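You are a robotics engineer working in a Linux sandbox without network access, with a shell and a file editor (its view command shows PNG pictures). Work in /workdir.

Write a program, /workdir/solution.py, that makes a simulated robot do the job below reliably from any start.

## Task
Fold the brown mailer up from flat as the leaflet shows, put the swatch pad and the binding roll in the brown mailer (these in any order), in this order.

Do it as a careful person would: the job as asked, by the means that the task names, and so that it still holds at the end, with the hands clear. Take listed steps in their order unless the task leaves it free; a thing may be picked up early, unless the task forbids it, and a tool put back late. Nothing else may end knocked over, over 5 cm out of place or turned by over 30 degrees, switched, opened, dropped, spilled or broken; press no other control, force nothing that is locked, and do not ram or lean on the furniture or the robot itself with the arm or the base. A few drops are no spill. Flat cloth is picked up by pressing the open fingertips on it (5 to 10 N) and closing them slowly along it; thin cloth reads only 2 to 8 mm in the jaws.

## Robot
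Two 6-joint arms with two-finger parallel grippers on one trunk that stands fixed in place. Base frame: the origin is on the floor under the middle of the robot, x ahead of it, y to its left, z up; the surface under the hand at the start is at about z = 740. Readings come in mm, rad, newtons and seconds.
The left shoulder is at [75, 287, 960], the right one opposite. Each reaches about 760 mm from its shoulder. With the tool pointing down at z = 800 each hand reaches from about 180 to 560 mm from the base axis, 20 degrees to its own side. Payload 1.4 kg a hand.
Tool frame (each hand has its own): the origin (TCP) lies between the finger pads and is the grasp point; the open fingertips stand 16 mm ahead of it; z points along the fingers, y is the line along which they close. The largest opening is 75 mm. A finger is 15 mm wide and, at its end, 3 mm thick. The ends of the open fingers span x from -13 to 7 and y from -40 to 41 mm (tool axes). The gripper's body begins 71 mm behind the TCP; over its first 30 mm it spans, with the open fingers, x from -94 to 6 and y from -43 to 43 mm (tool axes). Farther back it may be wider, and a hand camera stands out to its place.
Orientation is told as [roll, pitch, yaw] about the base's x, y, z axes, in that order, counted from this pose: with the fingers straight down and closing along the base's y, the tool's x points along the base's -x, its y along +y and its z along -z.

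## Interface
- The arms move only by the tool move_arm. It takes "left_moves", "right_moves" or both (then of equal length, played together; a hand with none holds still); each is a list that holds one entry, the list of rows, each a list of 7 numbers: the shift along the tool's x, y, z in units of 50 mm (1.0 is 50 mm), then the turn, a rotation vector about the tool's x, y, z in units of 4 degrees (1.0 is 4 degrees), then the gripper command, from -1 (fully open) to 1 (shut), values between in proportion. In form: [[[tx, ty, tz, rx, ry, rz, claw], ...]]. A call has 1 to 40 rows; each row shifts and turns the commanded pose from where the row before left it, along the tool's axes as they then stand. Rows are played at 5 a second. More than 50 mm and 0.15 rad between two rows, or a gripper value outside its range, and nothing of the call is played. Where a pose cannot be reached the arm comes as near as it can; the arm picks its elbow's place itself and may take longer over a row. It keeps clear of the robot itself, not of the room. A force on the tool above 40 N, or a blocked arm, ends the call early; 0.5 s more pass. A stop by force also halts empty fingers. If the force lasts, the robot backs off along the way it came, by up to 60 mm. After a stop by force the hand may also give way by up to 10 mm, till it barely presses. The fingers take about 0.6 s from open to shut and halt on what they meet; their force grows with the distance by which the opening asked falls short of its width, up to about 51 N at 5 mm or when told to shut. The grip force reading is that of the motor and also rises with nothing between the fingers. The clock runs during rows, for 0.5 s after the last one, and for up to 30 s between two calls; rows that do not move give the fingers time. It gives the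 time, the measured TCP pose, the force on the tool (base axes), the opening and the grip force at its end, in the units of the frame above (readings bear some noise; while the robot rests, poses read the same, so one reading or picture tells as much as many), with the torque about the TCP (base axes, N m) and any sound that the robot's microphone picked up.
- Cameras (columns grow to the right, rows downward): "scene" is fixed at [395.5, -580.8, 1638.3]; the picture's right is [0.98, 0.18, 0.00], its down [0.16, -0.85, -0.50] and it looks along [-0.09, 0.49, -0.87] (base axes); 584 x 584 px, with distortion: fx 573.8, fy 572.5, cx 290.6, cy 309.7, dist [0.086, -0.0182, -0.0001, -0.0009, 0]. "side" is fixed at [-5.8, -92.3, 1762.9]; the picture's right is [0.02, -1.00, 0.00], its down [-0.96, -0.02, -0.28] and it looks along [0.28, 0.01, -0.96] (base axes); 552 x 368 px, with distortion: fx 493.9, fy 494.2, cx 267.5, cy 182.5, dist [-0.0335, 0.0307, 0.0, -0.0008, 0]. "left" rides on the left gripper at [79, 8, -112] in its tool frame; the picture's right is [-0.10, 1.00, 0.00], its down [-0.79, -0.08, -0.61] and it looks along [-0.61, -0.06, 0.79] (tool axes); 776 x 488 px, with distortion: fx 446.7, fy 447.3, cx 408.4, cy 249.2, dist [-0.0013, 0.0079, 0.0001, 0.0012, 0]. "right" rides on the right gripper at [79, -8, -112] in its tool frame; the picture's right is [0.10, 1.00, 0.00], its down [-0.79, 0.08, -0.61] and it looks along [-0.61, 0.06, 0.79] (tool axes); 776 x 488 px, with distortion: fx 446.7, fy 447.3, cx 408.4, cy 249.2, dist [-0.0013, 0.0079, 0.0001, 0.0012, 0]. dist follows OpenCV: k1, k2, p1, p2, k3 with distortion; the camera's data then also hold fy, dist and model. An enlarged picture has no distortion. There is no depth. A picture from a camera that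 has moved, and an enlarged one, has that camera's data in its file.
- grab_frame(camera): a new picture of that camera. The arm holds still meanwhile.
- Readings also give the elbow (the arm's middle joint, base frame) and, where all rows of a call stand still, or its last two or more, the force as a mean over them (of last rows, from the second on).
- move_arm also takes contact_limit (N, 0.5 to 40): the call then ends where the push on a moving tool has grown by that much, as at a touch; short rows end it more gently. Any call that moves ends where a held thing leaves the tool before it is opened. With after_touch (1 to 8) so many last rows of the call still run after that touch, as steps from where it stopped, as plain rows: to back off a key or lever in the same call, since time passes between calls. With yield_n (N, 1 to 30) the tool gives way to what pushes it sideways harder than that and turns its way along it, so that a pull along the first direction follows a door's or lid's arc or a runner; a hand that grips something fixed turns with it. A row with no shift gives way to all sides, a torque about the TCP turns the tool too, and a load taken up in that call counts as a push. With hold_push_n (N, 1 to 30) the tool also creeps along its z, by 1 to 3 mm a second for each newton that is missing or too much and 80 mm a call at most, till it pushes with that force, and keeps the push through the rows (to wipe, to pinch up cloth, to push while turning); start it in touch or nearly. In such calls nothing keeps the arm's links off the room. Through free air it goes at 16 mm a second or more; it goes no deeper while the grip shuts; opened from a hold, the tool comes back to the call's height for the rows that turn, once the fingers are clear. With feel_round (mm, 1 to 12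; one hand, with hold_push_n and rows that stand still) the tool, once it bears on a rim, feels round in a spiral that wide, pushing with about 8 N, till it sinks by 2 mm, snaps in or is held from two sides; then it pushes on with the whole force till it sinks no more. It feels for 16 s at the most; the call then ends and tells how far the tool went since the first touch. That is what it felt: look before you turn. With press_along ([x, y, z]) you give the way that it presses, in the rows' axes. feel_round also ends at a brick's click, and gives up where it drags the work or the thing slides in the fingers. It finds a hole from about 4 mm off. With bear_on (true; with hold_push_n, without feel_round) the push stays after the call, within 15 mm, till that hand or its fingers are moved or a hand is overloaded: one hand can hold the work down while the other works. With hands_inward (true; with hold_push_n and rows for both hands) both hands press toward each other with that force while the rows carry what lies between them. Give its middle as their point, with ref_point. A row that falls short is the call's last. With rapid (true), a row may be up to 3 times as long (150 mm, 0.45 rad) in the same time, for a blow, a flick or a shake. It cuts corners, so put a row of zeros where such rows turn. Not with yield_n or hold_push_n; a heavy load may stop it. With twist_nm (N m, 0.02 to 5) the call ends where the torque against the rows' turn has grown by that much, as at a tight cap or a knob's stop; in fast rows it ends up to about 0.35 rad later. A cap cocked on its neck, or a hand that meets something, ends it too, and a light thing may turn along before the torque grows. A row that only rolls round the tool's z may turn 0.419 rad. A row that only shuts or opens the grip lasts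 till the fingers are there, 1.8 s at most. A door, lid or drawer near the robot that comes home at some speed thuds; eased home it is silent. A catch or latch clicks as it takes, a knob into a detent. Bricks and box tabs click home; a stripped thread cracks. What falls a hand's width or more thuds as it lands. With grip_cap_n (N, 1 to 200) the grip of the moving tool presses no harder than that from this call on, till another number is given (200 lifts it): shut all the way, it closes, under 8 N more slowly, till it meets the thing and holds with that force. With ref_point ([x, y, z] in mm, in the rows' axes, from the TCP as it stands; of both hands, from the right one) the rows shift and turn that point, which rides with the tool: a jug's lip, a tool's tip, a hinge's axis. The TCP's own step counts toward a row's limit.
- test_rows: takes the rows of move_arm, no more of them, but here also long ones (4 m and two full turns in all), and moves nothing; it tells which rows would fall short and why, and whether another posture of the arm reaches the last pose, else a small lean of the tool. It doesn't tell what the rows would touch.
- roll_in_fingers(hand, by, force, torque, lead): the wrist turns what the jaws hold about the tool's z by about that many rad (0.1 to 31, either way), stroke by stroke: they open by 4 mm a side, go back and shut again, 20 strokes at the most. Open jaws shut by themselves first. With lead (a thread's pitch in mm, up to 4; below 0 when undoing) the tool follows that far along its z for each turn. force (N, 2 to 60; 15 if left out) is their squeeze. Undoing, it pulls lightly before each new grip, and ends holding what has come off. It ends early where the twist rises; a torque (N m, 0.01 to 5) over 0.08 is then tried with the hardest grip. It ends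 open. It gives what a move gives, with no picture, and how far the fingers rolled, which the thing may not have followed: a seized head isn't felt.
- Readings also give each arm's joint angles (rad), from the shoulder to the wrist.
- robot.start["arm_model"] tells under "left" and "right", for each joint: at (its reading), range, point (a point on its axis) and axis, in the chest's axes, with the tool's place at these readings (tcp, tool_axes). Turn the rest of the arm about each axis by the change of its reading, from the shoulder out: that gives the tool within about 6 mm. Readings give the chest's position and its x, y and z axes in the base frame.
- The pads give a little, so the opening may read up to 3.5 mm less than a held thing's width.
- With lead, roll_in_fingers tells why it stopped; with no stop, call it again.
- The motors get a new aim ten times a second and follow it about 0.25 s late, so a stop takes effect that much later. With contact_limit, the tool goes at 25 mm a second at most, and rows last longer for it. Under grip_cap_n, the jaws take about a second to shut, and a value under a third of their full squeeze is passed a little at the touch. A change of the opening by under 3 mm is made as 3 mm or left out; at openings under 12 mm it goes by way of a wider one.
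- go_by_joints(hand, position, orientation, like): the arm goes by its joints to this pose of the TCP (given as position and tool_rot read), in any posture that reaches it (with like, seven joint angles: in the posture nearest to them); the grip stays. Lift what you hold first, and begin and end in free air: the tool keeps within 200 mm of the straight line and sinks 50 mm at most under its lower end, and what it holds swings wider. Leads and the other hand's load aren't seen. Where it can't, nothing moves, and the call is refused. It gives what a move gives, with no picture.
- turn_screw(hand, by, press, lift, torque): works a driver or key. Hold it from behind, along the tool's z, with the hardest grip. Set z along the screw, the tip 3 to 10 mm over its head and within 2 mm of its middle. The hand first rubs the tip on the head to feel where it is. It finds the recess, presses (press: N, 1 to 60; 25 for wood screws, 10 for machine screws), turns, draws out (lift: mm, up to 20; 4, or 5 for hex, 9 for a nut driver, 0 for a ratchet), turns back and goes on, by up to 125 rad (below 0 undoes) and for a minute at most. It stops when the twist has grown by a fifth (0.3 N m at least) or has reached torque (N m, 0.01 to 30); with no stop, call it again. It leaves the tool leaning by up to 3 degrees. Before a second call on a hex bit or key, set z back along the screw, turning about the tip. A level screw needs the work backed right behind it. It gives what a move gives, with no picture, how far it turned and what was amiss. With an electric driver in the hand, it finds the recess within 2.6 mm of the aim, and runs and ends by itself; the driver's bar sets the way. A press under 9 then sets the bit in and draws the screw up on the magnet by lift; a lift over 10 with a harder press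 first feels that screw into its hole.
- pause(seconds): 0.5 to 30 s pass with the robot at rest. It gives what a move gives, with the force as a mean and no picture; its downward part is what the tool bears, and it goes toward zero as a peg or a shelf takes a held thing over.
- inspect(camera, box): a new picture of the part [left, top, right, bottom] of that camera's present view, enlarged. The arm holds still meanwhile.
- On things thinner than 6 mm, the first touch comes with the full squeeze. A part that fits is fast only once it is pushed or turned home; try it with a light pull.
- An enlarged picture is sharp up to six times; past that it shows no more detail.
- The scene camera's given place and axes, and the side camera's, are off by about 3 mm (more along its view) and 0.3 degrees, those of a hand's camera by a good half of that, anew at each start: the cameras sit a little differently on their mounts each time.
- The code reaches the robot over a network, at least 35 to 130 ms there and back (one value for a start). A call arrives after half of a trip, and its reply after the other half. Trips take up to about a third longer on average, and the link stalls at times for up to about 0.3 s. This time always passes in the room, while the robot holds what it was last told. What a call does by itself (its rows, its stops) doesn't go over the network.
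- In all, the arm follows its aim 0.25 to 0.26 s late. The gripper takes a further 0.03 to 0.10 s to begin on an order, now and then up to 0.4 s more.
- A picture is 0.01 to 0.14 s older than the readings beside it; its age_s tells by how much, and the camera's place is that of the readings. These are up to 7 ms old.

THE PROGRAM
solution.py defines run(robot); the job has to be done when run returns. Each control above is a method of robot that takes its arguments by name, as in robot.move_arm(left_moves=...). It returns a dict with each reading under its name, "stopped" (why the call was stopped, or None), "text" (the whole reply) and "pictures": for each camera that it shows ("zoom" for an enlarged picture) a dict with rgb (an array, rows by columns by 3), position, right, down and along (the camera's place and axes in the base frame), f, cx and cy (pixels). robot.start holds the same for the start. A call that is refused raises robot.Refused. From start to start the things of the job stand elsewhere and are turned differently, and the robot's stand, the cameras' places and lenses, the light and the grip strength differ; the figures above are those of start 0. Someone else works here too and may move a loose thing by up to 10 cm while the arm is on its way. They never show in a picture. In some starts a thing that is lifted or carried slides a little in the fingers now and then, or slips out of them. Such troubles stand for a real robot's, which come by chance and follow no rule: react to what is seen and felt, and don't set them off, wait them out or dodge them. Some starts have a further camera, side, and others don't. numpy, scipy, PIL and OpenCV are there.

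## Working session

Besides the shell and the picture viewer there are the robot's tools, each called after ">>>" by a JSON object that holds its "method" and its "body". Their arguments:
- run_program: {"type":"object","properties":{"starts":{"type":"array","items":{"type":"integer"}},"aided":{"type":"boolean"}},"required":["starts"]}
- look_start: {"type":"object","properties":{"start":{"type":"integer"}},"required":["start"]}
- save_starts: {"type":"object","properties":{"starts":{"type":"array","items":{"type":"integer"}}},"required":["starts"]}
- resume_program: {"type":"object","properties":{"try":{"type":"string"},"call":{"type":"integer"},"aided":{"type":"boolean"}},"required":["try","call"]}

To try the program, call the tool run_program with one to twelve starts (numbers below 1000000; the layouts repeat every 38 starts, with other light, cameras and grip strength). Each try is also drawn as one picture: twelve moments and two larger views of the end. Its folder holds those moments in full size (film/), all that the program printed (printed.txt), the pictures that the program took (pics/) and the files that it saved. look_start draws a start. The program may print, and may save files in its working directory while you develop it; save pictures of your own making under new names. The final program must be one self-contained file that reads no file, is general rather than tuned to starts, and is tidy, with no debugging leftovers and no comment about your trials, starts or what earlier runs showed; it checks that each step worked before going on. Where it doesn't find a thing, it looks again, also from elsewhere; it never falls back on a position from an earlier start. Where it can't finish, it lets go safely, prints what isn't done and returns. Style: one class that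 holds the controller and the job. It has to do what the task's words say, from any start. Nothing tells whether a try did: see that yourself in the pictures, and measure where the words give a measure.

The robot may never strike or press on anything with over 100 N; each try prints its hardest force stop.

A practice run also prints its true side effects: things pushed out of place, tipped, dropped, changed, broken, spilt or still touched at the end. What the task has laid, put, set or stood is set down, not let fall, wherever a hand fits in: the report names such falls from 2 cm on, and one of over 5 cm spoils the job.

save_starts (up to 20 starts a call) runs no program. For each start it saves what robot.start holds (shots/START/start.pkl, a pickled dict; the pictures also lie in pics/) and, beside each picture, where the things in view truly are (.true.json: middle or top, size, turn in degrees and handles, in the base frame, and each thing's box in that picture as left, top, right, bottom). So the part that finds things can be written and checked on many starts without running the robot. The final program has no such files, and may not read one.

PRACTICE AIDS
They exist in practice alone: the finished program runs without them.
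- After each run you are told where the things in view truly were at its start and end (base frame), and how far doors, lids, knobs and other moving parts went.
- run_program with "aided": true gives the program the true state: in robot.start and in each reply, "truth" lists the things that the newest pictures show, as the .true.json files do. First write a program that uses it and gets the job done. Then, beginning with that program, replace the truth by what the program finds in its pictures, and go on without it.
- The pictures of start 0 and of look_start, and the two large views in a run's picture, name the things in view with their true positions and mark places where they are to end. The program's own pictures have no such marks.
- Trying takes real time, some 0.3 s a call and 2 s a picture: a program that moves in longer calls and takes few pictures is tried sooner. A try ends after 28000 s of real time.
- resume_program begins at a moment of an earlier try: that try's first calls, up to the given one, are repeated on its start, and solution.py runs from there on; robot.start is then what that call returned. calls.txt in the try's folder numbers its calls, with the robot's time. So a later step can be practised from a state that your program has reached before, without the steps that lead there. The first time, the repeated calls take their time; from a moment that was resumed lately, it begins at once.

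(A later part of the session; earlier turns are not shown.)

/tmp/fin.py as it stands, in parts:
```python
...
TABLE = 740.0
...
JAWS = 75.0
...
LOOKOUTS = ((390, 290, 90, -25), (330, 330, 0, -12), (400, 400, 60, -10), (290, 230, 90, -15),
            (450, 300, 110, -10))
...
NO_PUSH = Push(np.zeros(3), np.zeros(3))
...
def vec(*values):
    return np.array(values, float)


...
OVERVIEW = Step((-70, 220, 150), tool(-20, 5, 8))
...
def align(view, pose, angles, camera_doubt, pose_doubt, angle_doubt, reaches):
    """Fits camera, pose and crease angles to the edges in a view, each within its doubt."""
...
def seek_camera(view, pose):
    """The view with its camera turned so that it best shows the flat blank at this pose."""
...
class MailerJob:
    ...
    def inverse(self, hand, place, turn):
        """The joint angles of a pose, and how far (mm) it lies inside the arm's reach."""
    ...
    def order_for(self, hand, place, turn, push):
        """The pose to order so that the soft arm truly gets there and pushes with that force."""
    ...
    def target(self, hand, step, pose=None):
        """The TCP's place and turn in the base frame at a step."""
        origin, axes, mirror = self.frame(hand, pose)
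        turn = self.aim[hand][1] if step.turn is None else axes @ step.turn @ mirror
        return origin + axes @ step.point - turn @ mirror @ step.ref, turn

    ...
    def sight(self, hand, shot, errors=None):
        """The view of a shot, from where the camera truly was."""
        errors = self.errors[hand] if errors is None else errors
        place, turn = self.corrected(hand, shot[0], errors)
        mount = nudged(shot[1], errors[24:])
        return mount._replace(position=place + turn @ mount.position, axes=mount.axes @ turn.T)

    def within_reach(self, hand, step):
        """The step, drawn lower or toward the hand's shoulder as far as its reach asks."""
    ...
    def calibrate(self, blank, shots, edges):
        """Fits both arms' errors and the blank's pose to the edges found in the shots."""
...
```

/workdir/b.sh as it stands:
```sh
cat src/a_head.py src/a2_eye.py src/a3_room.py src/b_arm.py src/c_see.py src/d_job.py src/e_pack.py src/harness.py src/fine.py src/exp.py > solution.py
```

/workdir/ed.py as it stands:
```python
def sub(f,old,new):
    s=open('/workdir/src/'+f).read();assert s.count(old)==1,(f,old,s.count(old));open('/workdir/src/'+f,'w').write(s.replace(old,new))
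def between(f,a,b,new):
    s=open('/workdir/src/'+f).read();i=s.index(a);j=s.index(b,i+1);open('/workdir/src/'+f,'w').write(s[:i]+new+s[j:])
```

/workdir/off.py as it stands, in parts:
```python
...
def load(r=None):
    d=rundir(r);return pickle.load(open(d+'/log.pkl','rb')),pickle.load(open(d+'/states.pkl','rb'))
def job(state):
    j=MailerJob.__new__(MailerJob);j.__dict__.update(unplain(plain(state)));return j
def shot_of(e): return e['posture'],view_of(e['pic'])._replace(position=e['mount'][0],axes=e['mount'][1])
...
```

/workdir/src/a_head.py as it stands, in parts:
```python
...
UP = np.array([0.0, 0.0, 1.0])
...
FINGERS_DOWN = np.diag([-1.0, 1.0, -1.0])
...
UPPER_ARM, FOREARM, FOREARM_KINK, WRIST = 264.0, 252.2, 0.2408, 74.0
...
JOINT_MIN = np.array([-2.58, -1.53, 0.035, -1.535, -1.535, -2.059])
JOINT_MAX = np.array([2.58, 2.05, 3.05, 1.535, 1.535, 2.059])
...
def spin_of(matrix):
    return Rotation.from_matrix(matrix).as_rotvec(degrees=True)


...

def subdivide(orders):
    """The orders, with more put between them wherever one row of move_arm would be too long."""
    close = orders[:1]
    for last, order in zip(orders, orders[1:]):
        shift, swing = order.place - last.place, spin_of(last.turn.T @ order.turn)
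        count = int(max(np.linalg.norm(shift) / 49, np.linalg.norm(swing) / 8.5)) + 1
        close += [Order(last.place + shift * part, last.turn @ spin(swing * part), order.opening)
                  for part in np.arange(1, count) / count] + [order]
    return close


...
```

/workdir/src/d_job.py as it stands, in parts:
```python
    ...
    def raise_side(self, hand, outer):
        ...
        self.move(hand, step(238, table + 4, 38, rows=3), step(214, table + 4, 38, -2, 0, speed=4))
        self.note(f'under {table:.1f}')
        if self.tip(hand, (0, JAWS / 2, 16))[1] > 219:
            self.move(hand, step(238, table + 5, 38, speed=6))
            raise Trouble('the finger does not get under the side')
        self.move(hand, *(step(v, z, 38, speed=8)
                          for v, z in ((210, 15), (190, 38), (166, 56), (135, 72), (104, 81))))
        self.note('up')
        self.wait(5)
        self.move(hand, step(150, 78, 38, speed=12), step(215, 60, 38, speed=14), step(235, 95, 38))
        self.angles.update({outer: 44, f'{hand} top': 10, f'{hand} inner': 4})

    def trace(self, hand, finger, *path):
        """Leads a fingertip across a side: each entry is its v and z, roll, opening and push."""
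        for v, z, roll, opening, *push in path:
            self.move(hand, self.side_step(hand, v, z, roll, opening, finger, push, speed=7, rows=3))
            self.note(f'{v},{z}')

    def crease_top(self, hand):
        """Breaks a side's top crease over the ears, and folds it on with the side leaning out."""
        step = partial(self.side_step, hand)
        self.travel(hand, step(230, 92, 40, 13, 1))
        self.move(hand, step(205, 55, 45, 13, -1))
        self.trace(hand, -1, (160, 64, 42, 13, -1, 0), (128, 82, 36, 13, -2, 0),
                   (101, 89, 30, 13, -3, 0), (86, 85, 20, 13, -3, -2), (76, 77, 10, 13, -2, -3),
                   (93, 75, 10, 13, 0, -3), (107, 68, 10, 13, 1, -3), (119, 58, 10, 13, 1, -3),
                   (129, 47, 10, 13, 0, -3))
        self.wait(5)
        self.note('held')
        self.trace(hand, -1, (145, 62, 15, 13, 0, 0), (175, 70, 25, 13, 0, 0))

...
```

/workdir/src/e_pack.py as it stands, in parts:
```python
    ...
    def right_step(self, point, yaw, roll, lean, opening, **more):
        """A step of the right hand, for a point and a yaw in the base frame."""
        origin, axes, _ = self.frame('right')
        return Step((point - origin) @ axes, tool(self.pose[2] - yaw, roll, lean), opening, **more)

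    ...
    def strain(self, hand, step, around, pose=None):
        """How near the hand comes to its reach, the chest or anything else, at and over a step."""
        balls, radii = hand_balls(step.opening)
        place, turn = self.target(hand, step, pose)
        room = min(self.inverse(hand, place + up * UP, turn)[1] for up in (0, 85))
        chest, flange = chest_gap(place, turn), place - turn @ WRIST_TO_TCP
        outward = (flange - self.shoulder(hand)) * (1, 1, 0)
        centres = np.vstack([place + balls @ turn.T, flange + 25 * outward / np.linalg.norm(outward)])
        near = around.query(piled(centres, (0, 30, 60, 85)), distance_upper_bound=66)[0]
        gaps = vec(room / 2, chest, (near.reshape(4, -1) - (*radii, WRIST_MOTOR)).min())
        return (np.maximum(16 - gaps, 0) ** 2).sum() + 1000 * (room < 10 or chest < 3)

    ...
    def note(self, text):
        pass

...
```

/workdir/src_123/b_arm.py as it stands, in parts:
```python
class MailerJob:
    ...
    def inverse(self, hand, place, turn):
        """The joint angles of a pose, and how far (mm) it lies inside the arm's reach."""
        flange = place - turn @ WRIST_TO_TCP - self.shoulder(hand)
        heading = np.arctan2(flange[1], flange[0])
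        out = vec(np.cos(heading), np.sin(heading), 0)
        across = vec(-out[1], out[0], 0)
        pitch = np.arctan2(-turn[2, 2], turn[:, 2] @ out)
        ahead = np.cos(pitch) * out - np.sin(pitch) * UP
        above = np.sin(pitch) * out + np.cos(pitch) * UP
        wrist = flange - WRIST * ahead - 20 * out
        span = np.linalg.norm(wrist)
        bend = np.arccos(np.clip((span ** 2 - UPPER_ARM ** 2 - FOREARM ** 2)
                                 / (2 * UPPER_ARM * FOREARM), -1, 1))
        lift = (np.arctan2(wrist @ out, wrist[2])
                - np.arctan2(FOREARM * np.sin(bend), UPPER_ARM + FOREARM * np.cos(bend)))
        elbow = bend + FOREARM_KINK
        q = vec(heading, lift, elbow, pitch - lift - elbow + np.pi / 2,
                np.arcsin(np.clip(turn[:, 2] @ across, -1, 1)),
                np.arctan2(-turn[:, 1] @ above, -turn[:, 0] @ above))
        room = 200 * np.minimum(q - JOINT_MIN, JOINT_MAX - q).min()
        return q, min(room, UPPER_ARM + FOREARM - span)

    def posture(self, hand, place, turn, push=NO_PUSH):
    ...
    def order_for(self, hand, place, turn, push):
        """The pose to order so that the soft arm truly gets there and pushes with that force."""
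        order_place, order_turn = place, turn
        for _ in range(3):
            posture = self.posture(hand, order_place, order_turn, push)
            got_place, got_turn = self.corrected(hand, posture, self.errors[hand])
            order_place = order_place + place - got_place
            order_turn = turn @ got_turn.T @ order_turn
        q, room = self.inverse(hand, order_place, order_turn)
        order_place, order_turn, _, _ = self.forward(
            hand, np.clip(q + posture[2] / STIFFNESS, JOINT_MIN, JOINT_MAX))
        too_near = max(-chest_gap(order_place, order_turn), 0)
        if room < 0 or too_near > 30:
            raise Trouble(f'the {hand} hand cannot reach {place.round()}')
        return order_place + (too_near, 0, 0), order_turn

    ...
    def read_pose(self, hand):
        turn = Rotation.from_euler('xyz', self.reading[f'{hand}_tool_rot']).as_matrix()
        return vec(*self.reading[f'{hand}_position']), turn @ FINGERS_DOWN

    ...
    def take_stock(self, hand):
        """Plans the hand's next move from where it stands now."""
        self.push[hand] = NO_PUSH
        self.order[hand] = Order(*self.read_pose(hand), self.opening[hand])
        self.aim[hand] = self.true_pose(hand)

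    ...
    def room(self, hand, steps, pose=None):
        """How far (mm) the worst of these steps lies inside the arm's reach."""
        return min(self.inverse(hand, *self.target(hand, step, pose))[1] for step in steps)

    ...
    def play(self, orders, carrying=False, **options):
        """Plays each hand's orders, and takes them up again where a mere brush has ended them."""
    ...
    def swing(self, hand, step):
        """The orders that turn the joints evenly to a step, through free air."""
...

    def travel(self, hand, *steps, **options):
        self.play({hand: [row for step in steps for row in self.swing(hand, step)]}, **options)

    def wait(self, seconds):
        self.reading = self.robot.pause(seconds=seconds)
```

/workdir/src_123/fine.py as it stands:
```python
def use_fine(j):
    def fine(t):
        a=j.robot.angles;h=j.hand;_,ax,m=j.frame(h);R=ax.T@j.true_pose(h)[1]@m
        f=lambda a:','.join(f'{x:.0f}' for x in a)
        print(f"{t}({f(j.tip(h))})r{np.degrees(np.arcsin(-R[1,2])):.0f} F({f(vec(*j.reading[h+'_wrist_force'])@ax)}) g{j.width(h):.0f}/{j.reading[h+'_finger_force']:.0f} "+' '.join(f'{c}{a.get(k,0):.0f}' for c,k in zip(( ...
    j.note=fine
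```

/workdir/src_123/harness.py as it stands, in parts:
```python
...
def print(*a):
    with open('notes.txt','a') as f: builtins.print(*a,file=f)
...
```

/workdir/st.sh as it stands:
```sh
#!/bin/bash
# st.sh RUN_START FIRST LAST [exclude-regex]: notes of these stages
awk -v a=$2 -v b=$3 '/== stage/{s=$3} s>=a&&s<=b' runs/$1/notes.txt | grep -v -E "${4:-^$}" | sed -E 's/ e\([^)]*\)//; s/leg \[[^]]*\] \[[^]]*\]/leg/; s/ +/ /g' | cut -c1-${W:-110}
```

```bash
cd /workdir && cat > t110.py <<'E'
from off import *
L,S=load('124_16')
j=job(S[0])
shots=[(e['cam'],shot_of(e)) for e in L[:22]]
blank=vec(329.3,192.8,-4.2)
j.true_pose=lambda h:j.aim[h]
fits = [align(seek_camera(j.sight(hand, shot), blank), blank, {}, (3, 15), (0, 0), {},(20, 12, 6, 3)) for hand, shot in shots]
b=j.calibrate(blank,shots,[f.edges for f in fits])
j.pose=b;print(b,j.errors['right'].round(1))
print([ (e['cam'],e['tag']) for e in L[20:28]])
for x,far,yaw,lean in LOOKOUTS:
    st=j.within_reach('right',j.right_step(vec(x,b[1]-far,TABLE+170),yaw,0,lean,JAWS))
    p,R=j.target('right',st);print(p,j.inverse('right',p,R))
    try: o=j.order_for('right',p,R,NO_PUSH);print('  ',o[0],j.inverse('right',*o))
    except Trouble as t: print(t)
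p,R=j.target('right',j.within_reach('right',OVERVIEW));print(p,j.inverse('right',p,R))
E
python3 t110.py
```

```text
[329.5 193.4  -4.1] [ 2.4  0.6 -1.6 -5.4  0.6 -1.  -0.   0.  -0.   0.1 -0.2  0.   0.   0.  -0.   0.   0.2  0.   0.4 -1.2  0.1 -3.  -4.7 -3.9 -0.  -0.3 -0.3 -2.  -0.4  1. ]
[('left', '31'), ('right', '31')]
[ 372.  -110.1  884.5] (array([ 0.8,  0.8,  1.2,  1.4, -0.3,  0.8]), np.float64(23.59874313138195))
the right hand cannot reach [ 372. -110.  885.]
[ 333.3 -136.6  925.7] (array([ 0.4,  0.5,  1.4,  1.4,  0.1, -0.4]), np.float64(32.34114898702853))
   [ 317.4 -157.   935.1] (array([ 0.4,  0.5,  1.4,  1.5,  0.1, -0.4]), np.float64(8.047204683973952))
[ 401.4 -204.2  925.8] (array([ 0.4,  0.6,  1.3,  1.4, -0.1,  0.6]), np.float64(31.42313215585073))
   [ 383.3 -226.6  934. ] (array([ 0.4,  0.6,  1.3,  1.5, -0.1,  0.7]), np.float64(6.595254526832273))
[290.  -32.4 885.5] (array([ 1. ,  0.7,  1.3,  1.3, -0.1,  0.6]), np.float64(39.966438327797334))
   [290.  -61.2 897.5] (array([ 0.9,  0.7,  1.3,  1.5, -0.1,  0.6]), np.float64(14.505251266807173))
[ 449.  -103.9  925.8] (array([ 0.6,  0.8,  1. ,  1.4, -0.2,  1.3]), np.float64(28.194941119168824))
   [ 439.2 -132.7  929.6] (array([ 0.6,  0.8,  1. ,  1.5, -0.2,  1.3]), np.float64(1.762334048742531))
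[242.1 -22.9 905.8] (array([ 0.9,  0.2,  1.8,  0.9, -0. , -0.6]), np.float64(127.86871242199251))
```

```bash
cd /workdir && cat t107.py; python3 t107.py 100 | cut -c1-170
```

```text
import re,glob,sys
for d in sorted(glob.glob('runs/1[0-9][0-9]_*/notes.txt')):
    if int(d[5:8])<int(sys.argv[1]): continue
    an={};out=[];prev=''
    for l in open(d):
        m=re.match(r'\[(\d+)\] ([^:]*): ([lr])\(([^)]*)\) e\([^)]*\) F\(([^)]*)\)',l)
        an.update({k:int(v) for k,v in re.findall(r'(\w+)=(-?\d+)',l)})
        if not m: continue
        t,h=m[2],m[3].upper();s=f"{an.get(h+'t',0)}/{an.get(h+'i',0)}"
        if t.startswith('rim'): rim=t[4:]
        if t=='held' and prev.startswith('lift'): out.append(f'\n    {h} rim{rim} held {s}')
        if t in('up','101,89','76,77','129,47','85,23','pinch','regrip') and out: out.append(f'{t} {s}')
        if 'CLICK' in l and out: out.append('C')
        prev=t
    if out: print(d[5:-10],' '.join(out)[:700])
113_start7 
    L rim1.4 held 36/15 up 57/13 101,89 38/4 76,77 55/11 129,47 115/13 85,23 74/89 pinch 70/110 regrip 70/110 C 
    R rim-0.6 held 0/0 
    R rim-0.3 held 41/14 up 49/7 101,89 36/1 76,77 57/8 129,47 119/9 85,23 100/58 pinch 84/80 85,23 79/86 pinch 71/110 regrip 71/110
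120_start5 
    L rim5.2 held 35/17 up 60/14 101,89 41/6 76,77 58/12 129,47 113/14 85,23 70/94 pinch 70/111 regrip 70/111 C 
    R rim-1.2 held 34/17 up 15/6
123_start11 
    L rim1.4 held 24/24 up 14/13 101,89 11/11 76,77 44/23 129,47 105/21 85,23 95/67 pinch 90/73 pinch 68/112 regrip 71/109 C 
    R rim-0.8 held 17/15 up 4/-1 
    R rim-1.7 held 34/14 up 21/4 101,89 18/1 76,77 55/11 129,47 112/11 85,23 100/59 pinch 83/82 85,23 86/77 pinch 69/111 regrip 69/111
123_start13 
    L rim3.7 held 33/15 up 20/7 101,89 18/5 76,77 54/14 129,47 113/12 85,23 93/70 pinch 71/109 regrip 82/99 
    R rim0.4 held 32/15 up 21/7 101,89 18/5 76,77 53/14 129,47 110/14 85,23 99/62 pinch 69/111 regrip 74/106 C
123_start31 
    L rim-0.7 held 32/17 up 22/10 101,89 18/8 76,77 43/18 129,47 23/8 85,23 99/59 pinch 92/70 pinch 68/112 regrip 70/110 C 
    R rim-0.1 held 35/20 up 56/18 101,89 39/11 76,77 55/16 129,47 106/19 85,23 100/59 pinch 87/76 pinch 69/111 regrip 71/110 C
124_start0 
    L rim1.9 held 36/16 up 67/13 101,89 51/7 76,77 67/11 129,47 112/11 85,23 100/60 pinch 96/63 pinch 67/113 regrip 70/110 C 
    R rim-0.5 held 36/15 up 59/12 101,89 43/7 76,77 59/11 129,47 113/13 85,23 99/60 pinch 86/77 pinch 69/111 regrip 72/108 C
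124_start1 
    L rim8.4 held 16/43 up 19/72 101,89 10/48 76,77 16/66 129,47 18/118 85,23 26/133 pinch 57/122 regrip 57/122 85,23 48/116 pinch 57/122 regrip 58/121 85,23 48/116 pinch
124_start20 
    L rim-0.0 held 36/17 up 59/14 101,89 43/8 76,77 57/12 129,47 108/14 85,23 99/52 pinch 99/61 pinch 92/68 pinch 71/109 regrip 71/109 
    R rim4.8 held 28/17 
    R rim-0.9 held 22/12 up 18/8 101,89 16/6 76,77 48/17 129,47 51/12 85,23 100/59 pinch 86/77 85,23 79/84 85,23 80/100 C pinch 80/100 regrip 80/100
124_start22 
    L rim7.7 held 20/31 up 10/14 101,89 10/15 76,77 46/31 129,47 105/24 85,23 99/61 pinch 69/111 regrip 69/111 C 
    R rim-3.0 held 0/0 up 0/0 
    R rim-3.0 held 36/16 up 58/14 101,89 44/8 76,77 61/14 129,47 109/14 85,23 99/58 pinch 82/83 pinch 76/105 regrip 81/99
124_start28 
    L rim1.7 held 15/41 up 16/64 101,89 9/41 76,77 14/59 129,47 16/117 85,23 20/137 pinch 48/127 pinch 54/123 85,23 42/121 pinch 56/121 regrip 56/121 85,23 47/117 pinch 5
124_start5 
    L rim3.2 held 38/15 up 67/12 101,89 50/6 76,77 67/11 129,47 113/11 85,23 85/80 pinch 69/111 regrip 72/108 C 
    R rim-0.6 held 33/16 up 21/7 101,89 18/5 76,77 53/15 129,47 106/15 85,23 91/72 pinch 73/107 regrip 82/99
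124_start7 
    L rim0.9 held 32/16 up 66/14 101,89 52/8 76,77 66/12 129,47 112/12 85,23 100/60 pinch 95/65 pinch 70/111 regrip 72/109 85,23 80/86 pinch 68/112 regrip 70/110 C 
    R rim2.6 held 4/2 
    R rim4.0 held 37/21 
    R rim2.2 held 30/14 
    R rim-0.8 held 28/13 up 45/15 101,89 31/9 76,77 50/17 129,47 107/19 85,23 99/60 pinch 84/79 85,23 81/82 pinch 71/110 regrip 71/110 C
```

```bash
cd /workdir && W=130 ./st.sh 124_start1 14 15 | head -75
```

```text
== stage 14 at 912.0
[913] look72 n210 a0.94 Lo:-0/0: l(-69,220,147) F(0,0,-1) g75/0 
[915] look73 n41 a0.96 : l(-14,191,97) F(-2,0,0) g75/0 
[922] rim 4.4: l(-12,212,12) F(-1,17,20) g75/0 
[924] rim 6.9: l(-13,208,12) F(0,14,15) g75/1 
[925] rim 8.4: l(-13,203,13) F(-2,11,9) g75/0 
[926] lift4: l(-14,198,16) F(0,10,-1) g75/0 
[927] lift12: l(-14,197,25) F(0,8,-1) g75/0 Lo=2 Lt=4 Li=4 
[928] lift22: l(-14,193,36) F(2,10,1) g75/0 Lo=0 Lt=11 Li=11 
[929] lift31: l(-14,187,45) F(-1,8,2) g75/0 Lt=16 Li=16 
[930] lift38: l(-14,182,52) F(0,7,1) g75/0 Li=24 
[931] lift43: l(-14,176,58) F(1,6,2) g75/0 Lt=18 Li=32 back=91 
[932] lift47: l(-14,170,62) F(-1,7,6) g75/0 Li=40 
[936] held: l(-14,169,62) F(0,4,4) g75/1 Lt=16 Li=43 
[938] free: l(-12,218,57) F(-1,-1,1) g75/0 Lt=5 Li=20 
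[945] under 5.2: l(-14,182,34) F(1,1,0) g75/0 
[949] up: l(-12,78,102) F(0,2,1) g75/0 Lo=59 Lt=19 Li=72 
[959] look74 n157 a0.85 Lo:39/31: l(-67,224,148) F(-2,0,-1) g75/0 Lo=31 Lt=8 Li=40 
== stage 15 at 959.4
[963] look75 n158 a0.88 : l(-69,223,147) F(-2,0,-1) g75/0 
[969] 160,64: l(-13,165,60) F(1,2,-1) g13/0 Lo=37 Li=42 
[971] 128,82: l(-13,134,78) F(2,1,-1) g13/0 Lo=62 Lt=10 Li=46 
[972] 101,89: l(-13,105,88) F(1,2,0) g13/0 Lo=78 Li=48 
[974] 86,85: l(-12,98,81) F(-1,8,3) g14/3 Lo=76 Lt=15 Li=66 back=89 Lw=12 
[975] 76,77: l(-9,82,77) F(-2,2,2) g13/0 Lo=87 Lt=16 back=83 Lw=10 M[ 2 -1 -2] 
[976] 93,75: l(-9,101,74) F(2,0,2) g13/0 Lo=69 Lt=18 Li=83 M[ 2 -1 -2] 
[977] 107,68: l(-8,117,67) F(1,0,2) g13/0 Lo=52 Li=97 M[ 2 -1 -2] 
[978] 119,58: l(-8,132,57) F(1,2,7) g13/0 Lo=33 Li=106 Lbe=78 back=85 M[ 2 -1 -2] 
[980] 129,47: l(-7,140,46) F(1,0,3) g13/0 Lo=21 Li=118 Lbe=82 back=87 M[ 2 -1 -2] 
[985] held: l(-7,140,46) F(1,0,2) g13/0 Lt=16 Li=120 M[ 2 -1 -2] 
[986] 145,62: l(-12,153,60) F(0,1,-1) g13/0 Lo=25 Lt=10 Li=90 M[ 2 -1 -2] 
[988] 175,70: l(-12,182,66) F(-2,0,1) g13/0 Lo=31 Lt=8 Li=69 M[ 2 -1 -2] 
[992] 150,66: l(-14,174,38) F(1,1,-1) g66/0 M[ 2 -1 -2] 
[994] 122,74: l(-15,143,49) F(0,1,0) g63/0 Lo=56 Li=78 Lbe=85 M[ 2 -1 -2] 
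[995] 104,77: l(-15,122,56) F(0,1,0) g57/0 Lo=67 Li=80 M[ 2 -1 -2] 
[996] 86,76: l(-14,102,60) F(-3,0,1) g50/1 Lo=72 Lt=10 Li=84 Lbe=87 M[ 2 -1 -2] 
[998] 68,70: l(-14,89,56) F(-1,5,2) g44/2 Lo=90 Lbe=92 M[ 2 -1 -2] 
[999] 67,59: l(-13,87,50) F(-1,2,2) g42/0 Lt=12 Li=102 M[ 2 -1 -2] 
[1000] 69,43: l(-13,89,38) F(-2,1,2) g35/1 Lt=15 Li=121 M[ 2 -1 -2] 
[1002] 73,30: l(-13,90,28) F(2,0,0) g32/0 Lfe=90 Li=133 Lbe=90 M[ 2 -1 -2] 
[1003] 85,23: l(-13,97,25) F(0,0,6) g22/4 Lt=26 M[ 2 -1 -2] 
[1004] brush: l(-10,95,26) F(-1,0,1) g22/3 Lt=28 M[ 2 -1 -2] 
[1008] pinch: l(-12,100,23) F(2,1,2) g8/54 Lt=57 Li=122 M[ 2 -1 -2] 
[1012] regrip: l(-13,102,22) F(0,0,0) g9/22 M[ 2 -1 -2] 
[1014] slide26: l(-8,102,21) F(1,0,29) g9/22 Lt=60 Li=120 M[ 2 -1 -2] 
[1015] slide22: l(-9,102,20) F(-1,0,28) g9/22 M[ 2 -1 -2] 
[1016] slide19: l(-9,102,18) F(0,-1,29) g9/22 M[ 2 -1 -2] 
[1017] slide17: l(-9,102,17) F(-1,-1,29) g9/22 Lt=62 Li=118 M[ 2 -1 -2] 
[1018] slide15: l(-9,102,15) F(0,1,30) g9/22 M[ 2 -1 -2] 
[1020] slide13: l(-9,102,14) F(-2,-1,31) g9/24 M[ 2 -1 -2] 
[1032] press14: l(-13,100,66) F(-1,0,26) g0/42 Lo=51 Lt=36 Li=85 M[ 2 -1 -2] 
[1033] press22: l(-12,100,66) F(-1,-1,26) g0/42 M[ 2 -1 -2] 
[1037] TROUBLE the tabs of the left side do not click home: l(-70,219,149) F(1,1,0) g0/42 Li=77 M[ 2 -1 -2] 
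[1044] look76 n186 a0.90 : l(-68,223,149) F(0,0,-1) g0/42 Rfe=89 M[-3 -2 0] 
[1055] hold: r(20,34,9) F(-6,4,25) g50/0 M[6 3 0] 
[1056] look77 n163 a0.94 : l(-74,218,149) F(1,1,0) g0/42 
[1060] 150,66: l(-15,172,39) F(0,0,-1) g66/0 
[1062] 122,74: l(-15,143,50) F(3,1,-1) g63/0 
[1063] 104,77: l(-16,122,57) F(0,0,0) g57/0 
[1065] 86,76: l(-16,102,58) F(0,1,-1) g50/0 Lo=73 
[1066] 68,70: l(-16,91,55) F(-2,3,-1) g45/2 Lo=90 
[1068] 67,59: l(-16,89,49) F(1,1,-1) g42/1 Li=80 
[1070] 69,43: l(-16,91,38) F(3,3,1) g35/1 Lt=42 Li=96 
[1071] 73,30: l(-16,92,30) F(-1,2,2) g32/1 Lt=45 Li=105 
[1072] 85,23: l(-16,99,23) F(-2,1,1) g21/0 Lt=48 Li=116 
[1077] pinch: l(-17,102,19) F(0,1,0) g8/56 Lt=57 Li=122 
[1080] regrip: l(-19,104,17) F(2,0,1) g9/21 Lt=58 Li=121 
[1082] slide26: l(-16,104,16) F(0,0,29) g9/22 Lt=60 Li=119 
[1083] slide22: l(-16,104,14) F(-2,0,29) g9/22 
[1084] slide19: l(-16,104,13) F(-1,-1,29) g9/22 
[1085] slide17: l(-16,105,12) F(-2,-2,31) g9/21 Lt=62 Li=117 
[1098] press14: l(-11,99,67) F(1,0,23) g0/37 Lfe=92 Lo=52 Lt=36 Li=85 M[3 2 0] 
[1099] press22: l(-11,98,67) F(0,0,26) g0/38 M[3 2 0] 
[1103] TROUBLE the tabs of the left side do not click home: l(-71,221,147) F(0,1,0) g0/38 Li=77 M[3 2 0] 
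[1110] look78 n217 a0.90 : r(-57,213,150) F(-2,0,0) g50/0 Rfe=85 back=86 lid=-4 
```

```bash
cd /workdir && cp -r src src_124 && cat > e1.py <<'E'
from ed import *
sub('b_arm.py',"""    def travel(self, hand, *steps, **options):
        self.play({hand: [row for step in steps for row in self.swing(hand, step)]}, **options)
""","""    def travel(self, hand, *steps, **options):
        self.play({hand: [row for step in steps for row in self.swing(hand, step)]}, **options)
        if not options:
            self.true_up(hand)

    def true_up(self, hand):
        \"\"\"Orders a free hand's pose anew and whole, since stops put the sum of its rows off.\"\"\"
        (place, turn, _), (read_place, read_turn) = self.order[hand], self.read_pose(hand)
        if np.linalg.norm(np.r_[spin_of(turn.T @ read_turn), (place - read_place) / 5]) > 0.8:
            self.note('true')
            with suppress(self.robot.Refused):
                self.reading = self.robot.go_by_joints(
                    hand=hand, position=place.tolist(), like=self.reading[f'{hand}_joint angles'],
                    orientation=Rotation.from_matrix(turn @ FINGERS_DOWN).as_euler('xyz').tolist())
                if self.reading['stopped']:
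                    self.take_stock(hand)
""")
sub('b_arm.py',"""        room = 200 * np.minimum(q - JOINT_MIN, JOINT_MAX - q).min()
        return q, min(room, UPPER_ARM + FOREARM - span)
""","""        return q, min(joint_room(q), UPPER_ARM + FOREARM - span)

    def margin(self, hand, place, turn):
        \"\"\"How far a pose lies inside the arm's reach, with large errors of its joints allowed for.\"\"\"
        q, room = self.inverse(hand, place, turn)
        return min(room, 8 + joint_room(q - np.radians(self.errors[hand][:6])))
""")
sub('b_arm.py',"if room < 0 or too_near > 30:","if room < -10 or too_near > 30:")
sub('b_arm.py',"min(self.inverse(hand, *self.target(hand, step, pose))[1] for step in steps)","min(self.margin(hand, *self.target(hand, step, pose)) for step in steps)")
sub('e_pack.py',"min(self.inverse(hand, place + up * UP, turn)[1] for up in (0, 85))","min(self.margin(hand, place + up * UP, turn) for up in (0, 85))")
sub('a_head.py',"""def subdivide(orders):""","""def joint_room(q):
    \"\"\"How far (mm at the tool) the joints are from their ends.\"\"\"
    return 200 * np.minimum(q - JOINT_MIN, JOINT_MAX - q).min()


def subdivide(orders):""")
between('d_job.py',"""        self.trace(hand, -1, (160, 64, 42, 13, -1, 0),""","""        self.wait(5)
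        self.note('held')
        self.trace(hand, -1, (145""","""        self.trace(hand, -1, (160, 52, 42, 13, -1, 0), (128, 60, 36, 13, -2, 0),
                   (104, 64, 30, 13, -6, 0), (100, 69, 28, 13, -9, -1), (97, 73, 25, 13, -10, -3),
                   (92, 77, 20, 13, -9, -3), (78, 76, 10, 13, -3, -3),
                   (95, 73, 10, 13, 0, -4), (109, 66, 10, 13, 1, -4), (121, 56, 10, 13, 1, -4),
                   (131, 45, 10, 13, 0, -4))
""")
E
python3 e1.py && grep -n "def crease_top" -A18 src/d_job.py && cat > src/exp.py <<'E'
LAST=15
def setup(j):
    use_fine(j)
    p=j.persist
    j.persist=lambda s,a=2:p(s,a)
E
sh b.sh; python3 smoke.py 124_1 15 | tail -1; python3 smoke.py 124_28 15 | tail -1; python3 smoke.py 124_0 15 | tail -1; cat ed.py
```

```text
400:    def crease_top(self, hand):
401-        """Breaks a side's top crease over the ears, and folds it on with the side leaning out."""
402-        step = partial(self.side_step, hand)
403-        self.travel(hand, step(230, 92, 40, 13, 1))
404-        self.move(hand, step(205, 55, 45, 13, -1))
405-        self.trace(hand, -1, (160, 52, 42, 13, -1, 0), (128, 60, 36, 13, -2, 0),
406-                   (104, 64, 30, 13, -6, 0), (100, 69, 28, 13, -9, -1), (97, 73, 25, 13, -10, -3),
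407-                   (92, 77, 20, 13, -9, -3), (78, 76, 10, 13, -3, -3),
408-                   (95, 73, 10, 13, 0, -4), (109, 66, 10, 13, 1, -4), (121, 56, 10, 13, 1, -4),
409-                   (131, 45, 10, 13, 0, -4))
410-        self.wait(5)
411-        self.note('held')
412-        self.trace(hand, -1, (145, 62, 15, 13, 0, 0), (175, 70, 25, 13, 0, 0))
413-
414-    def roll_side(self, hand):
415-        """Pushes a side upright between the open fingertips and rolls its inner wall over."""
416-        step = partial(self.side_step, hand)
417-        self.move(hand, step(185, 115, 45, self.opening[hand], -1), step(175, 66, 50, 66, -1, rows=4))
418-        self.trace(hand, -1, (150, 66, 50, 66, 0, 0), (122, 74, 50, 64, -1, 0),
resume 124_start1 [['502', '959.4'], ['503', '959.4']]
resume 124_start28 [['422', '850.3'], ['423', '850.4']]
resume 124_start0 [['430', '844.4'], ['431', '844.5']]
def sub(f,old,new):
    s=open('/workdir/src/'+f).read();assert s.count(old)==1,(f,old,s.count(old));open('/workdir/src/'+f,'w').write(s.replace(old,new))
def between(f,a,b,new):
    s=open('/workdir/src/'+f).read();i=s.index(a);j=s.index(b,i+1);open('/workdir/src/'+f,'w').write(s[:i]+new+s[j:])
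```

>>> {"method": "resume_program", "body": {"try": "124_start1", "call": 503, "aided": true}}

```text
start 1: the program ran to its end; ended at 1106 s after 115 calls; force stops 5, the hardest at 40 N; side effects: mailer is still touched; picture: runs/127_start1/film.png
truly, at the start (base frame, mm): brown mailer middle [464.0, 191.0, 741.0], turned -67.0 degrees; swatch pad middle [602.0, -92.0, 752.0], turned 32.0 degrees; brown mailer inside top [468.0, 192.0, 743.0], turned -67.0 degrees; binding roll middle [468.0, -134.0, 756.0], turned 87.0 degrees; brown mailer left front ear middle [329.0, 272.0, 741.0], turned to -0.0 degrees (shut 90.0, open 0.0); brown mailer front wall middle [379.0, 154.0, 741.0], turned to 0.0 degrees (shut 90.0, open 0.0); brown mailer left outer wall middle [412.0, 312.0, 741.0], turned to 0.0 degrees (shut 90.0, open 0.0); brown mailer left wall top middle [399.0, 342.0, 741.0], turned to 0.0 degrees (shut 90.0, open 0.0); brown mailer left inner wall middle [386.0, 371.0, 741.0], turned to 0.0 degrees (shut 90.0, open 0.0); tray middle [489.0, -335.0, 767.0], turned -90.0 degrees; brown mailer left back ear middle [497.0, 345.0, 741.0], turned to 0.0 degrees (shut 90.0, open 0.0); cloth middle [480.0, -679.0, 741.0], its own corners [[345.0, -492.0, 741.0], [346.0, -852.0, 742.0], [606.0, -861.0, 741.0], [605.0, -501.0, 741.0]], 100% lying open; brown mailer right front ear middle [431.0, 36.0, 741.0], turned to -0.0 degrees (shut 90.0, open 0.0); brown mailer back wall middle [550.0, 228.0, 741.0], turned to -0.0 degrees (shut 90.0, open 0.0); brown mailer right outer wall middle [517.0, 69.0, 741.0], turned to 0.0 degrees (shut 90.0, open 0.0); green tag middle [655.0, -520.0, 780.0], turned -90.0 degrees
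truly, at the end (base frame, mm): brown mailer middle [435.0, 164.0, 741.0], turned -78.0 degrees; swatch pad middle [602.0, -92.0, 752.0], turned 32.0 degrees; brown mailer inside top [439.0, 165.0, 743.0], turned -78.0 degrees; binding roll middle [468.0, -134.0, 756.0], turned 87.0 degrees; brown mailer right back ear middle [493.0, 73.0, 770.0], turned to 87.0 degrees (shut 90.0, open 0.0); brown mailer right front ear middle [421.0, 57.0, 771.0], turned to 87.6 degrees (shut 90.0, open 0.0); brown mailer back wall middle [499.0, 178.0, 771.0], turned to 87.8 degrees (shut 90.0, open 0.0); brown mailer front wall middle [371.0, 150.0, 770.0], turned to 85.8 degrees (shut 90.0, open 0.0); brown mailer right outer wall middle [464.0, 35.0, 742.0], turned to 0.0 degrees (shut 90.0, open 0.0); brown mailer right wall top middle [471.0, 3.0, 742.0], turned to 0.0 degrees (shut 90.0, open 0.0); brown mailer lid middle [507.0, 180.0, 861.0], turned to -4.5 degrees (shut 90.0, open 0.0); brown mailer right lid wing middle [532.0, 69.0, 863.0], turned to -0.9 degrees (shut 90.0, open 0.0); brown mailer left back ear middle [450.0, 270.0, 770.0], turned to 89.9 degrees (shut 90.0, open 0.0); brown mailer left front ear middle [378.0, 251.0, 771.0], turned to 94.6 degrees (shut 90.0, open 0.0); brown mailer right inner wall middle [478.0, -28.0, 742.0], turned to -0.0 degrees (shut 90.0, open 0.0); brown mailer left wall top middle [406.0, 300.0, 791.0], turned to 35.3 degrees (shut 90.0, open 0.0)
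truly, parts that move: brown mailer left front ear turns from 90 (shut) to 0 (open) degrees: -0 at the start, -20.2 to 158.8 on the way, 94.6 at the end; brown mailer front wall turns from 90 (shut) to 0 (open) degrees: 0 at the start, -5.7 to 143.5 on the way, 85.8 at the end; brown mailer left outer wall turns from 90 (shut) to 0 (open) degrees: 0 at the start, -0.1 to 91.3 on the way, 51.7 at the end; brown mailer left wall top turns from 90 (shut) to 0 (open) degrees: 0 at the start, 0 to 63 on the way, 35.3 at the end; brown mailer left inner wall turns from 90 (shut) to 0 (open) degrees: 0 at the start, -0.1 to 131.1 on the way, 75.5 at the end; brown mailer left back ear turns from 90 (shut) to 0 (open) degrees: 0 at the start, -66.7 to 155.3 on the way, 89.9 at the end; brown mailer right front ear turns from 90 (shut) to 0 (open) degrees: -0 at the start, -20.2 to 154.6 on the way, 87.6 at the end; brown mailer back wall turns from 90 (shut) to 0 (open) degrees: -0 at the start, -1.2 to 157.3 on the way, 87.8 at the end
```

```bash
cd /workdir; cut -c1-130 runs/127_start1/notes.txt | head -60
```

```text
resumed /workdir/runs/124_start1/states.pkl 15
== stage 15 at 960.5
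true(-68,222,148)r8 F(1,0,1) g75/0 o31 t8 i40 fe95 be93 F86 B90 
look0 n138 a0.88 (-70,221,150)r7 F(-1,-1,-1) g75/0 o31 t8 i40 fe95 be93 F86 B90 
160,52(-15,164,50)r41 F(3,2,-2) g13/0 o38 t10 i46 fe95 be93 F86 B90 
128,60(-15,129,62)r37 F(0,3,5) g13/1 o76 t9 i40 fe95 be93 F86 B90 
104,64(-14,114,62)r29 F(-2,13,6) g13/0 o91 t19 i40 fe106 be115 F86 B90 
100,69(-12,116,63)r24 F(1,14,3) g12/0 o91 t20 i40 fe107 be117 F86 B90 
97,73(-15,117,64)r20 F(-2,12,0) g12/0 o91 t20 i40 fe107 be117 F86 B90 
92,77(-19,91,77)r21 F(-1,3,0) g13/1 o91 t15 i51 fe101 be108 F86 B90 
78,76(-19,78,77)r12 F(-3,2,3) g13/0 o91 t16 i62 fe95 be96 F86 B90 
95,73(-19,103,71)r9 F(1,1,3) g13/1 o63 t20 i90 fe95 be93 F86 B90 
109,66(-19,120,65)r9 F(-0,0,4) g13/1 o45 t20 i100 fe95 be93 F86 B90 
121,56(-20,132,56)r9 F(-1,0,6) g13/0 o29 t20 i107 fe83 be93 F86 B90 
131,45(-19,139,44)r9 F(-2,-0,3) g13/0 o18 t19 i120 fe83 be93 F86 B90 
held(-19,139,44)r9 F(-0,-0,3) g13/0 o18 t18 i122 fe83 be93 F86 B90 
145,62(-17,152,61)r14 F(-1,1,1) g13/0 o25 t11 i91 fe83 be93 F86 B90 
175,70(-16,181,69)r24 F(-1,0,0) g13/0 o31 t9 i70 fe83 be93 F86 B90 
150,66(-16,172,42)r48 F(0,1,-1) g66/0 o31 t9 i70 fe83 be93 F86 B90 
122,74(-16,142,51)r48 F(2,1,-0) g63/0 o53 t9 i78 fe84 be93 F85 B90 
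104,77(-16,120,58)r49 F(1,2,-0) g57/0 o64 t10 i80 fe85 be93 F85 B90 
86,76(-16,101,61)r45 F(3,3,0) g50/1 o73 t10 i82 fe87 be93 F84 B90 
68,70(-17,88,57)r32 F(-2,4,0) g45/2 o90 t10 i82 fe91 be93 F84 B90 
67,59(-16,88,51)r22 F(-2,2,2) g41/1 o89 t13 i101 fe91 be93 F84 B90 
69,43(-16,88,40)r12 F(-1,1,3) g36/1 o90 t15 i118 fe91 be93 F84 B90 
73,30(-16,90,31)r0 F(-0,2,3) g33/1 o90 t16 i129 fe91 be93 F84 B88 
85,23(-16,96,27)r-0 F(-1,1,7) g21/4 o90 t30 i131 fe90 be91 F84 B88 
pinch(-14,100,25)r-1 F(-0,2,3) g8/55 o90 t56 i123 fe90 be90 F85 B89 
regrip(-14,102,25)r-1 F(-2,1,0) g9/23 o90 t58 i121 fe90 be90 F85 B88 
slide26(-10,101,25)r0 F(-1,0,29) g9/23 o90 t60 i120 fe90 be90 F85 B88 
slide22(-11,101,25)r0 F(-2,-1,29) g9/24 o90 t60 i119 fe90 be90 F85 B88 
slide19(-10,102,24)r0 F(-2,-0,30) g9/24 o90 t61 i119 fe90 be90 F85 B88 
slide17(-10,102,24)r0 F(-2,-1,31) g9/24 o90 t61 i118 fe90 be90 F85 B88 
slide15(-10,102,24)r0 F(-2,-2,31) g9/23 o90 t61 i118 fe90 be90 F85 B88 
slide13(-10,102,24)r0 F(-2,-1,30) g9/23 o90 t62 i118 fe90 be90 F85 B88 
press14(-12,97,68)r1 F(1,-1,21) g0/40 o52 t36 i85 fe94 be89 F86 B88 
press22(-12,95,68)r1 F(-1,0,26) g0/39 o53 t36 i85 fe94 be90 F86 B88 
TROUBLE the tabs of the left side do not click home(-70,220,150)r7 F(2,1,0) g0/40 o52 t35 i76 fe94 be90 F86 B88 
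look1 n173 a0.90 (-64,224,149)r7 F(1,1,0) g0/40 o51 t35 i75 fe94 be90 F85 B88 
hold(23,33,11)r21 F(-7,5,23) g50/0 o0 t0 i-0 fe88 be87 F85 B88 
look2 n138 a0.96 (-73,219,149)r7 F(3,1,1) g0/40 o51 t34 i75 fe94 be90 F85 B88 
150,66(-15,172,40)r48 F(1,1,-0) g66/0 o51 t34 i75 fe94 be90 F85 B88 
122,74(-15,142,50)r48 F(1,0,1) g63/0 o51 t34 i75 fe94 be90 F85 B88 
104,77(-15,122,57)r49 F(-1,1,0) g57/0 o51 t34 i75 fe94 be90 F85 B88 
86,76(-16,102,59)r45 F(-0,2,-0) g50/0 o74 t34 i75 fe94 be90 F85 B88 
68,70(-16,90,56)r32 F(2,5,-1) g45/2 o90 t34 i75 fe94 be90 F85 B88 
67,59(-16,89,50)r21 F(1,1,0) g41/0 o90 t36 i79 fe94 be90 F85 B88 
69,43(-16,90,39)r11 F(-1,2,1) g36/1 o90 t42 i94 fe94 be90 F85 B88 
73,30(-16,91,32)r-0 F(-1,2,1) g33/1 o90 t44 i102 fe94 be90 F85 B88 
85,23(-15,99,25)r-0 F(1,-1,2) g21/2 o89 t49 i116 fe90 be90 F85 B88 
pinch(-17,102,21)r-1 F(1,1,2) g8/55 o90 t57 i122 fe90 be90 F85 B88 
regrip(-19,104,19)r-0 F(1,0,-0) g9/21 o90 t58 i121 fe90 be90 F85 B88 
slide26(-15,103,19)r0 F(0,-0,29) g9/22 o90 t60 i119 fe90 be90 F85 B88 
slide22(-15,104,17)r-0 F(-2,0,28) g9/22 o90 t61 i119 fe90 be90 F85 B88 
slide19(-15,104,16)r-0 F(-1,-1,29) g9/22 o90 t61 i118 fe90 be90 F85 B88 
slide17(-15,104,16)r-0 F(-1,-2,28) g9/22 o90 t62 i118 fe90 be90 F85 B88 
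slide15(-15,104,15)r0 F(-1,-1,28) g9/22 o90 t62 i118 fe90 be90 F85 B88 
slide13(-15,104,14)r0 F(-1,0,30) g9/22 o90 t63 i117 fe90 be90 F85 B88 
press14(-10,98,68)r1 F(-0,-0,21) g0/38 o52 t37 i84 fe94 be89 F86 B88 
press22(-10,96,68)r1 F(-1,-0,25) g0/38 o53 t36 i85 fe94 be90 F86 B88 
```

```bash
cd /workdir && cat > e1.py <<'E'
from ed import *
between('d_job.py',"""        self.trace(hand, -1, (160, 52, 42, 13, -1, 0),""","""        self.wait(5)
        self.note('held')
        self.trace(hand, -1, (145""","""        self.trace(hand, -1, (160, 52, 42, 13, -1, 0), (128, 60, 36, 13, -2, 0))
        for z in range(66, 79, 3):
            self.trace(hand, -1, (105, z, 25, 13, -1, 0), (100, z, 25, 13, -9, -5))
        self.trace(hand, -1, (78, 75, 10, 13, -3, -3),
                   (95, 73, 10, 13, 0, -4), (109, 66, 10, 13, 1, -4), (121, 56, 10, 13, 1, -4),
                   (131, 45, 10, 13, 0, -4))
""")
E
python3 e1.py && cat > src/exp.py <<'E'
LAST=15
def setup(j):
    use_fine(j)
    p=j.persist
    j.persist=lambda s,a=1:p(s,a)
E
sh b.sh
```

```text
(no output)
```

>>> {"method": "resume_program", "body": {"try": "124_start1", "call": 503, "aided": true}}

```text
start 1: the program ran to its end; ended at 1045 s after 64 calls; force stops 0; side effects: mailer is still touched; picture: runs/128_start1/film.png
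truly, at the start (base frame, mm): brown mailer middle [464.0, 191.0, 741.0], turned -67.0 degrees; swatch pad middle [602.0, -92.0, 752.0], turned 32.0 degrees; brown mailer inside top [468.0, 192.0, 743.0], turned -67.0 degrees; binding roll middle [468.0, -134.0, 756.0], turned 87.0 degrees; brown mailer left front ear middle [329.0, 272.0, 741.0], turned to -0.0 degrees (shut 90.0, open 0.0); brown mailer front wall middle [379.0, 154.0, 741.0], turned to 0.0 degrees (shut 90.0, open 0.0); brown mailer left outer wall middle [412.0, 312.0, 741.0], turned to 0.0 degrees (shut 90.0, open 0.0); brown mailer left wall top middle [399.0, 342.0, 741.0], turned to 0.0 degrees (shut 90.0, open 0.0); brown mailer left inner wall middle [386.0, 371.0, 741.0], turned to 0.0 degrees (shut 90.0, open 0.0); tray middle [489.0, -335.0, 767.0], turned -90.0 degrees; brown mailer left back ear middle [497.0, 345.0, 741.0], turned to 0.0 degrees (shut 90.0, open 0.0); cloth middle [480.0, -679.0, 741.0], its own corners [[345.0, -492.0, 741.0], [346.0, -852.0, 742.0], [606.0, -861.0, 741.0], [605.0, -501.0, 741.0]], 100% lying open; brown mailer right front ear middle [431.0, 36.0, 741.0], turned to -0.0 degrees (shut 90.0, open 0.0); brown mailer back wall middle [550.0, 228.0, 741.0], turned to -0.0 degrees (shut 90.0, open 0.0); brown mailer right outer wall middle [517.0, 69.0, 741.0], turned to 0.0 degrees (shut 90.0, open 0.0); green tag middle [655.0, -520.0, 780.0], turned -90.0 degrees
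truly, at the end (base frame, mm): brown mailer middle [442.0, 170.0, 741.0], turned -77.0 degrees; swatch pad middle [602.0, -92.0, 752.0], turned 32.0 degrees; brown mailer inside top [446.0, 171.0, 743.0], turned -77.0 degrees; binding roll middle [468.0, -134.0, 756.0], turned 87.0 degrees; brown mailer right back ear middle [501.0, 80.0, 770.0], turned to 87.1 degrees (shut 90.0, open 0.0); brown mailer right front ear middle [428.0, 65.0, 771.0], turned to 91.8 degrees (shut 90.0, open 0.0); brown mailer back wall middle [505.0, 185.0, 771.0], turned to 88.3 degrees (shut 90.0, open 0.0); brown mailer front wall middle [378.0, 155.0, 770.0], turned to 85.6 degrees (shut 90.0, open 0.0); brown mailer right outer wall middle [473.0, 41.0, 742.0], turned to 0.1 degrees (shut 90.0, open 0.0); brown mailer right wall top middle [480.0, 10.0, 742.0], turned to 0.0 degrees (shut 90.0, open 0.0); brown mailer lid middle [512.0, 187.0, 862.0], turned to -4.2 degrees (shut 90.0, open 0.0); brown mailer right lid wing middle [539.0, 76.0, 863.0], turned to -1.0 degrees (shut 90.0, open 0.0); brown mailer left front ear middle [383.0, 256.0, 771.0], turned to 95.1 degrees (shut 90.0, open 0.0); brown mailer left back ear middle [454.0, 275.0, 770.0], turned to 90.2 degrees (shut 90.0, open 0.0); brown mailer right inner wall middle [488.0, -21.0, 742.0], turned to -0.0 degrees (shut 90.0, open 0.0); brown mailer left wall top middle [410.0, 306.0, 791.0], turned to 34.4 degrees (shut 90.0, open 0.0)
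truly, parts that move: brown mailer left front ear turns from 90 (shut) to 0 (open) degrees: -0 at the start, -0 to 107.3 on the way, 95.1 at the end; brown mailer front wall turns from 90 (shut) to 0 (open) degrees: 0 at the start, 0 to 87.4 on the way, 85.6 at the end; brown mailer left outer wall turns from 90 (shut) to 0 (open) degrees: 0 at the start, 0 to 91.3 on the way, 51.6 at the end; brown mailer left wall top turns from 90 (shut) to 0 (open) degrees: 0 at the start, 0 to 61 on the way, 34.4 at the end; brown mailer left inner wall turns from 90 (shut) to 0 (open) degrees: 0 at the start, 0 to 123.2 on the way, 71.3 at the end; brown mailer left back ear turns from 90 (shut) to 0 (open) degrees: 0 at the start, 0 to 117 on the way, 90.2 at the end; brown mailer right front ear turns from 90 (shut) to 0 (open) degrees: -0 at the start, -0 to 91.9 on the way, 91.8 at the end; brown mailer back wall turns from 90 (shut) to 0 (open) degrees: -0 at the start, -0 to 90.5 on the way, 88.3 at the end
```

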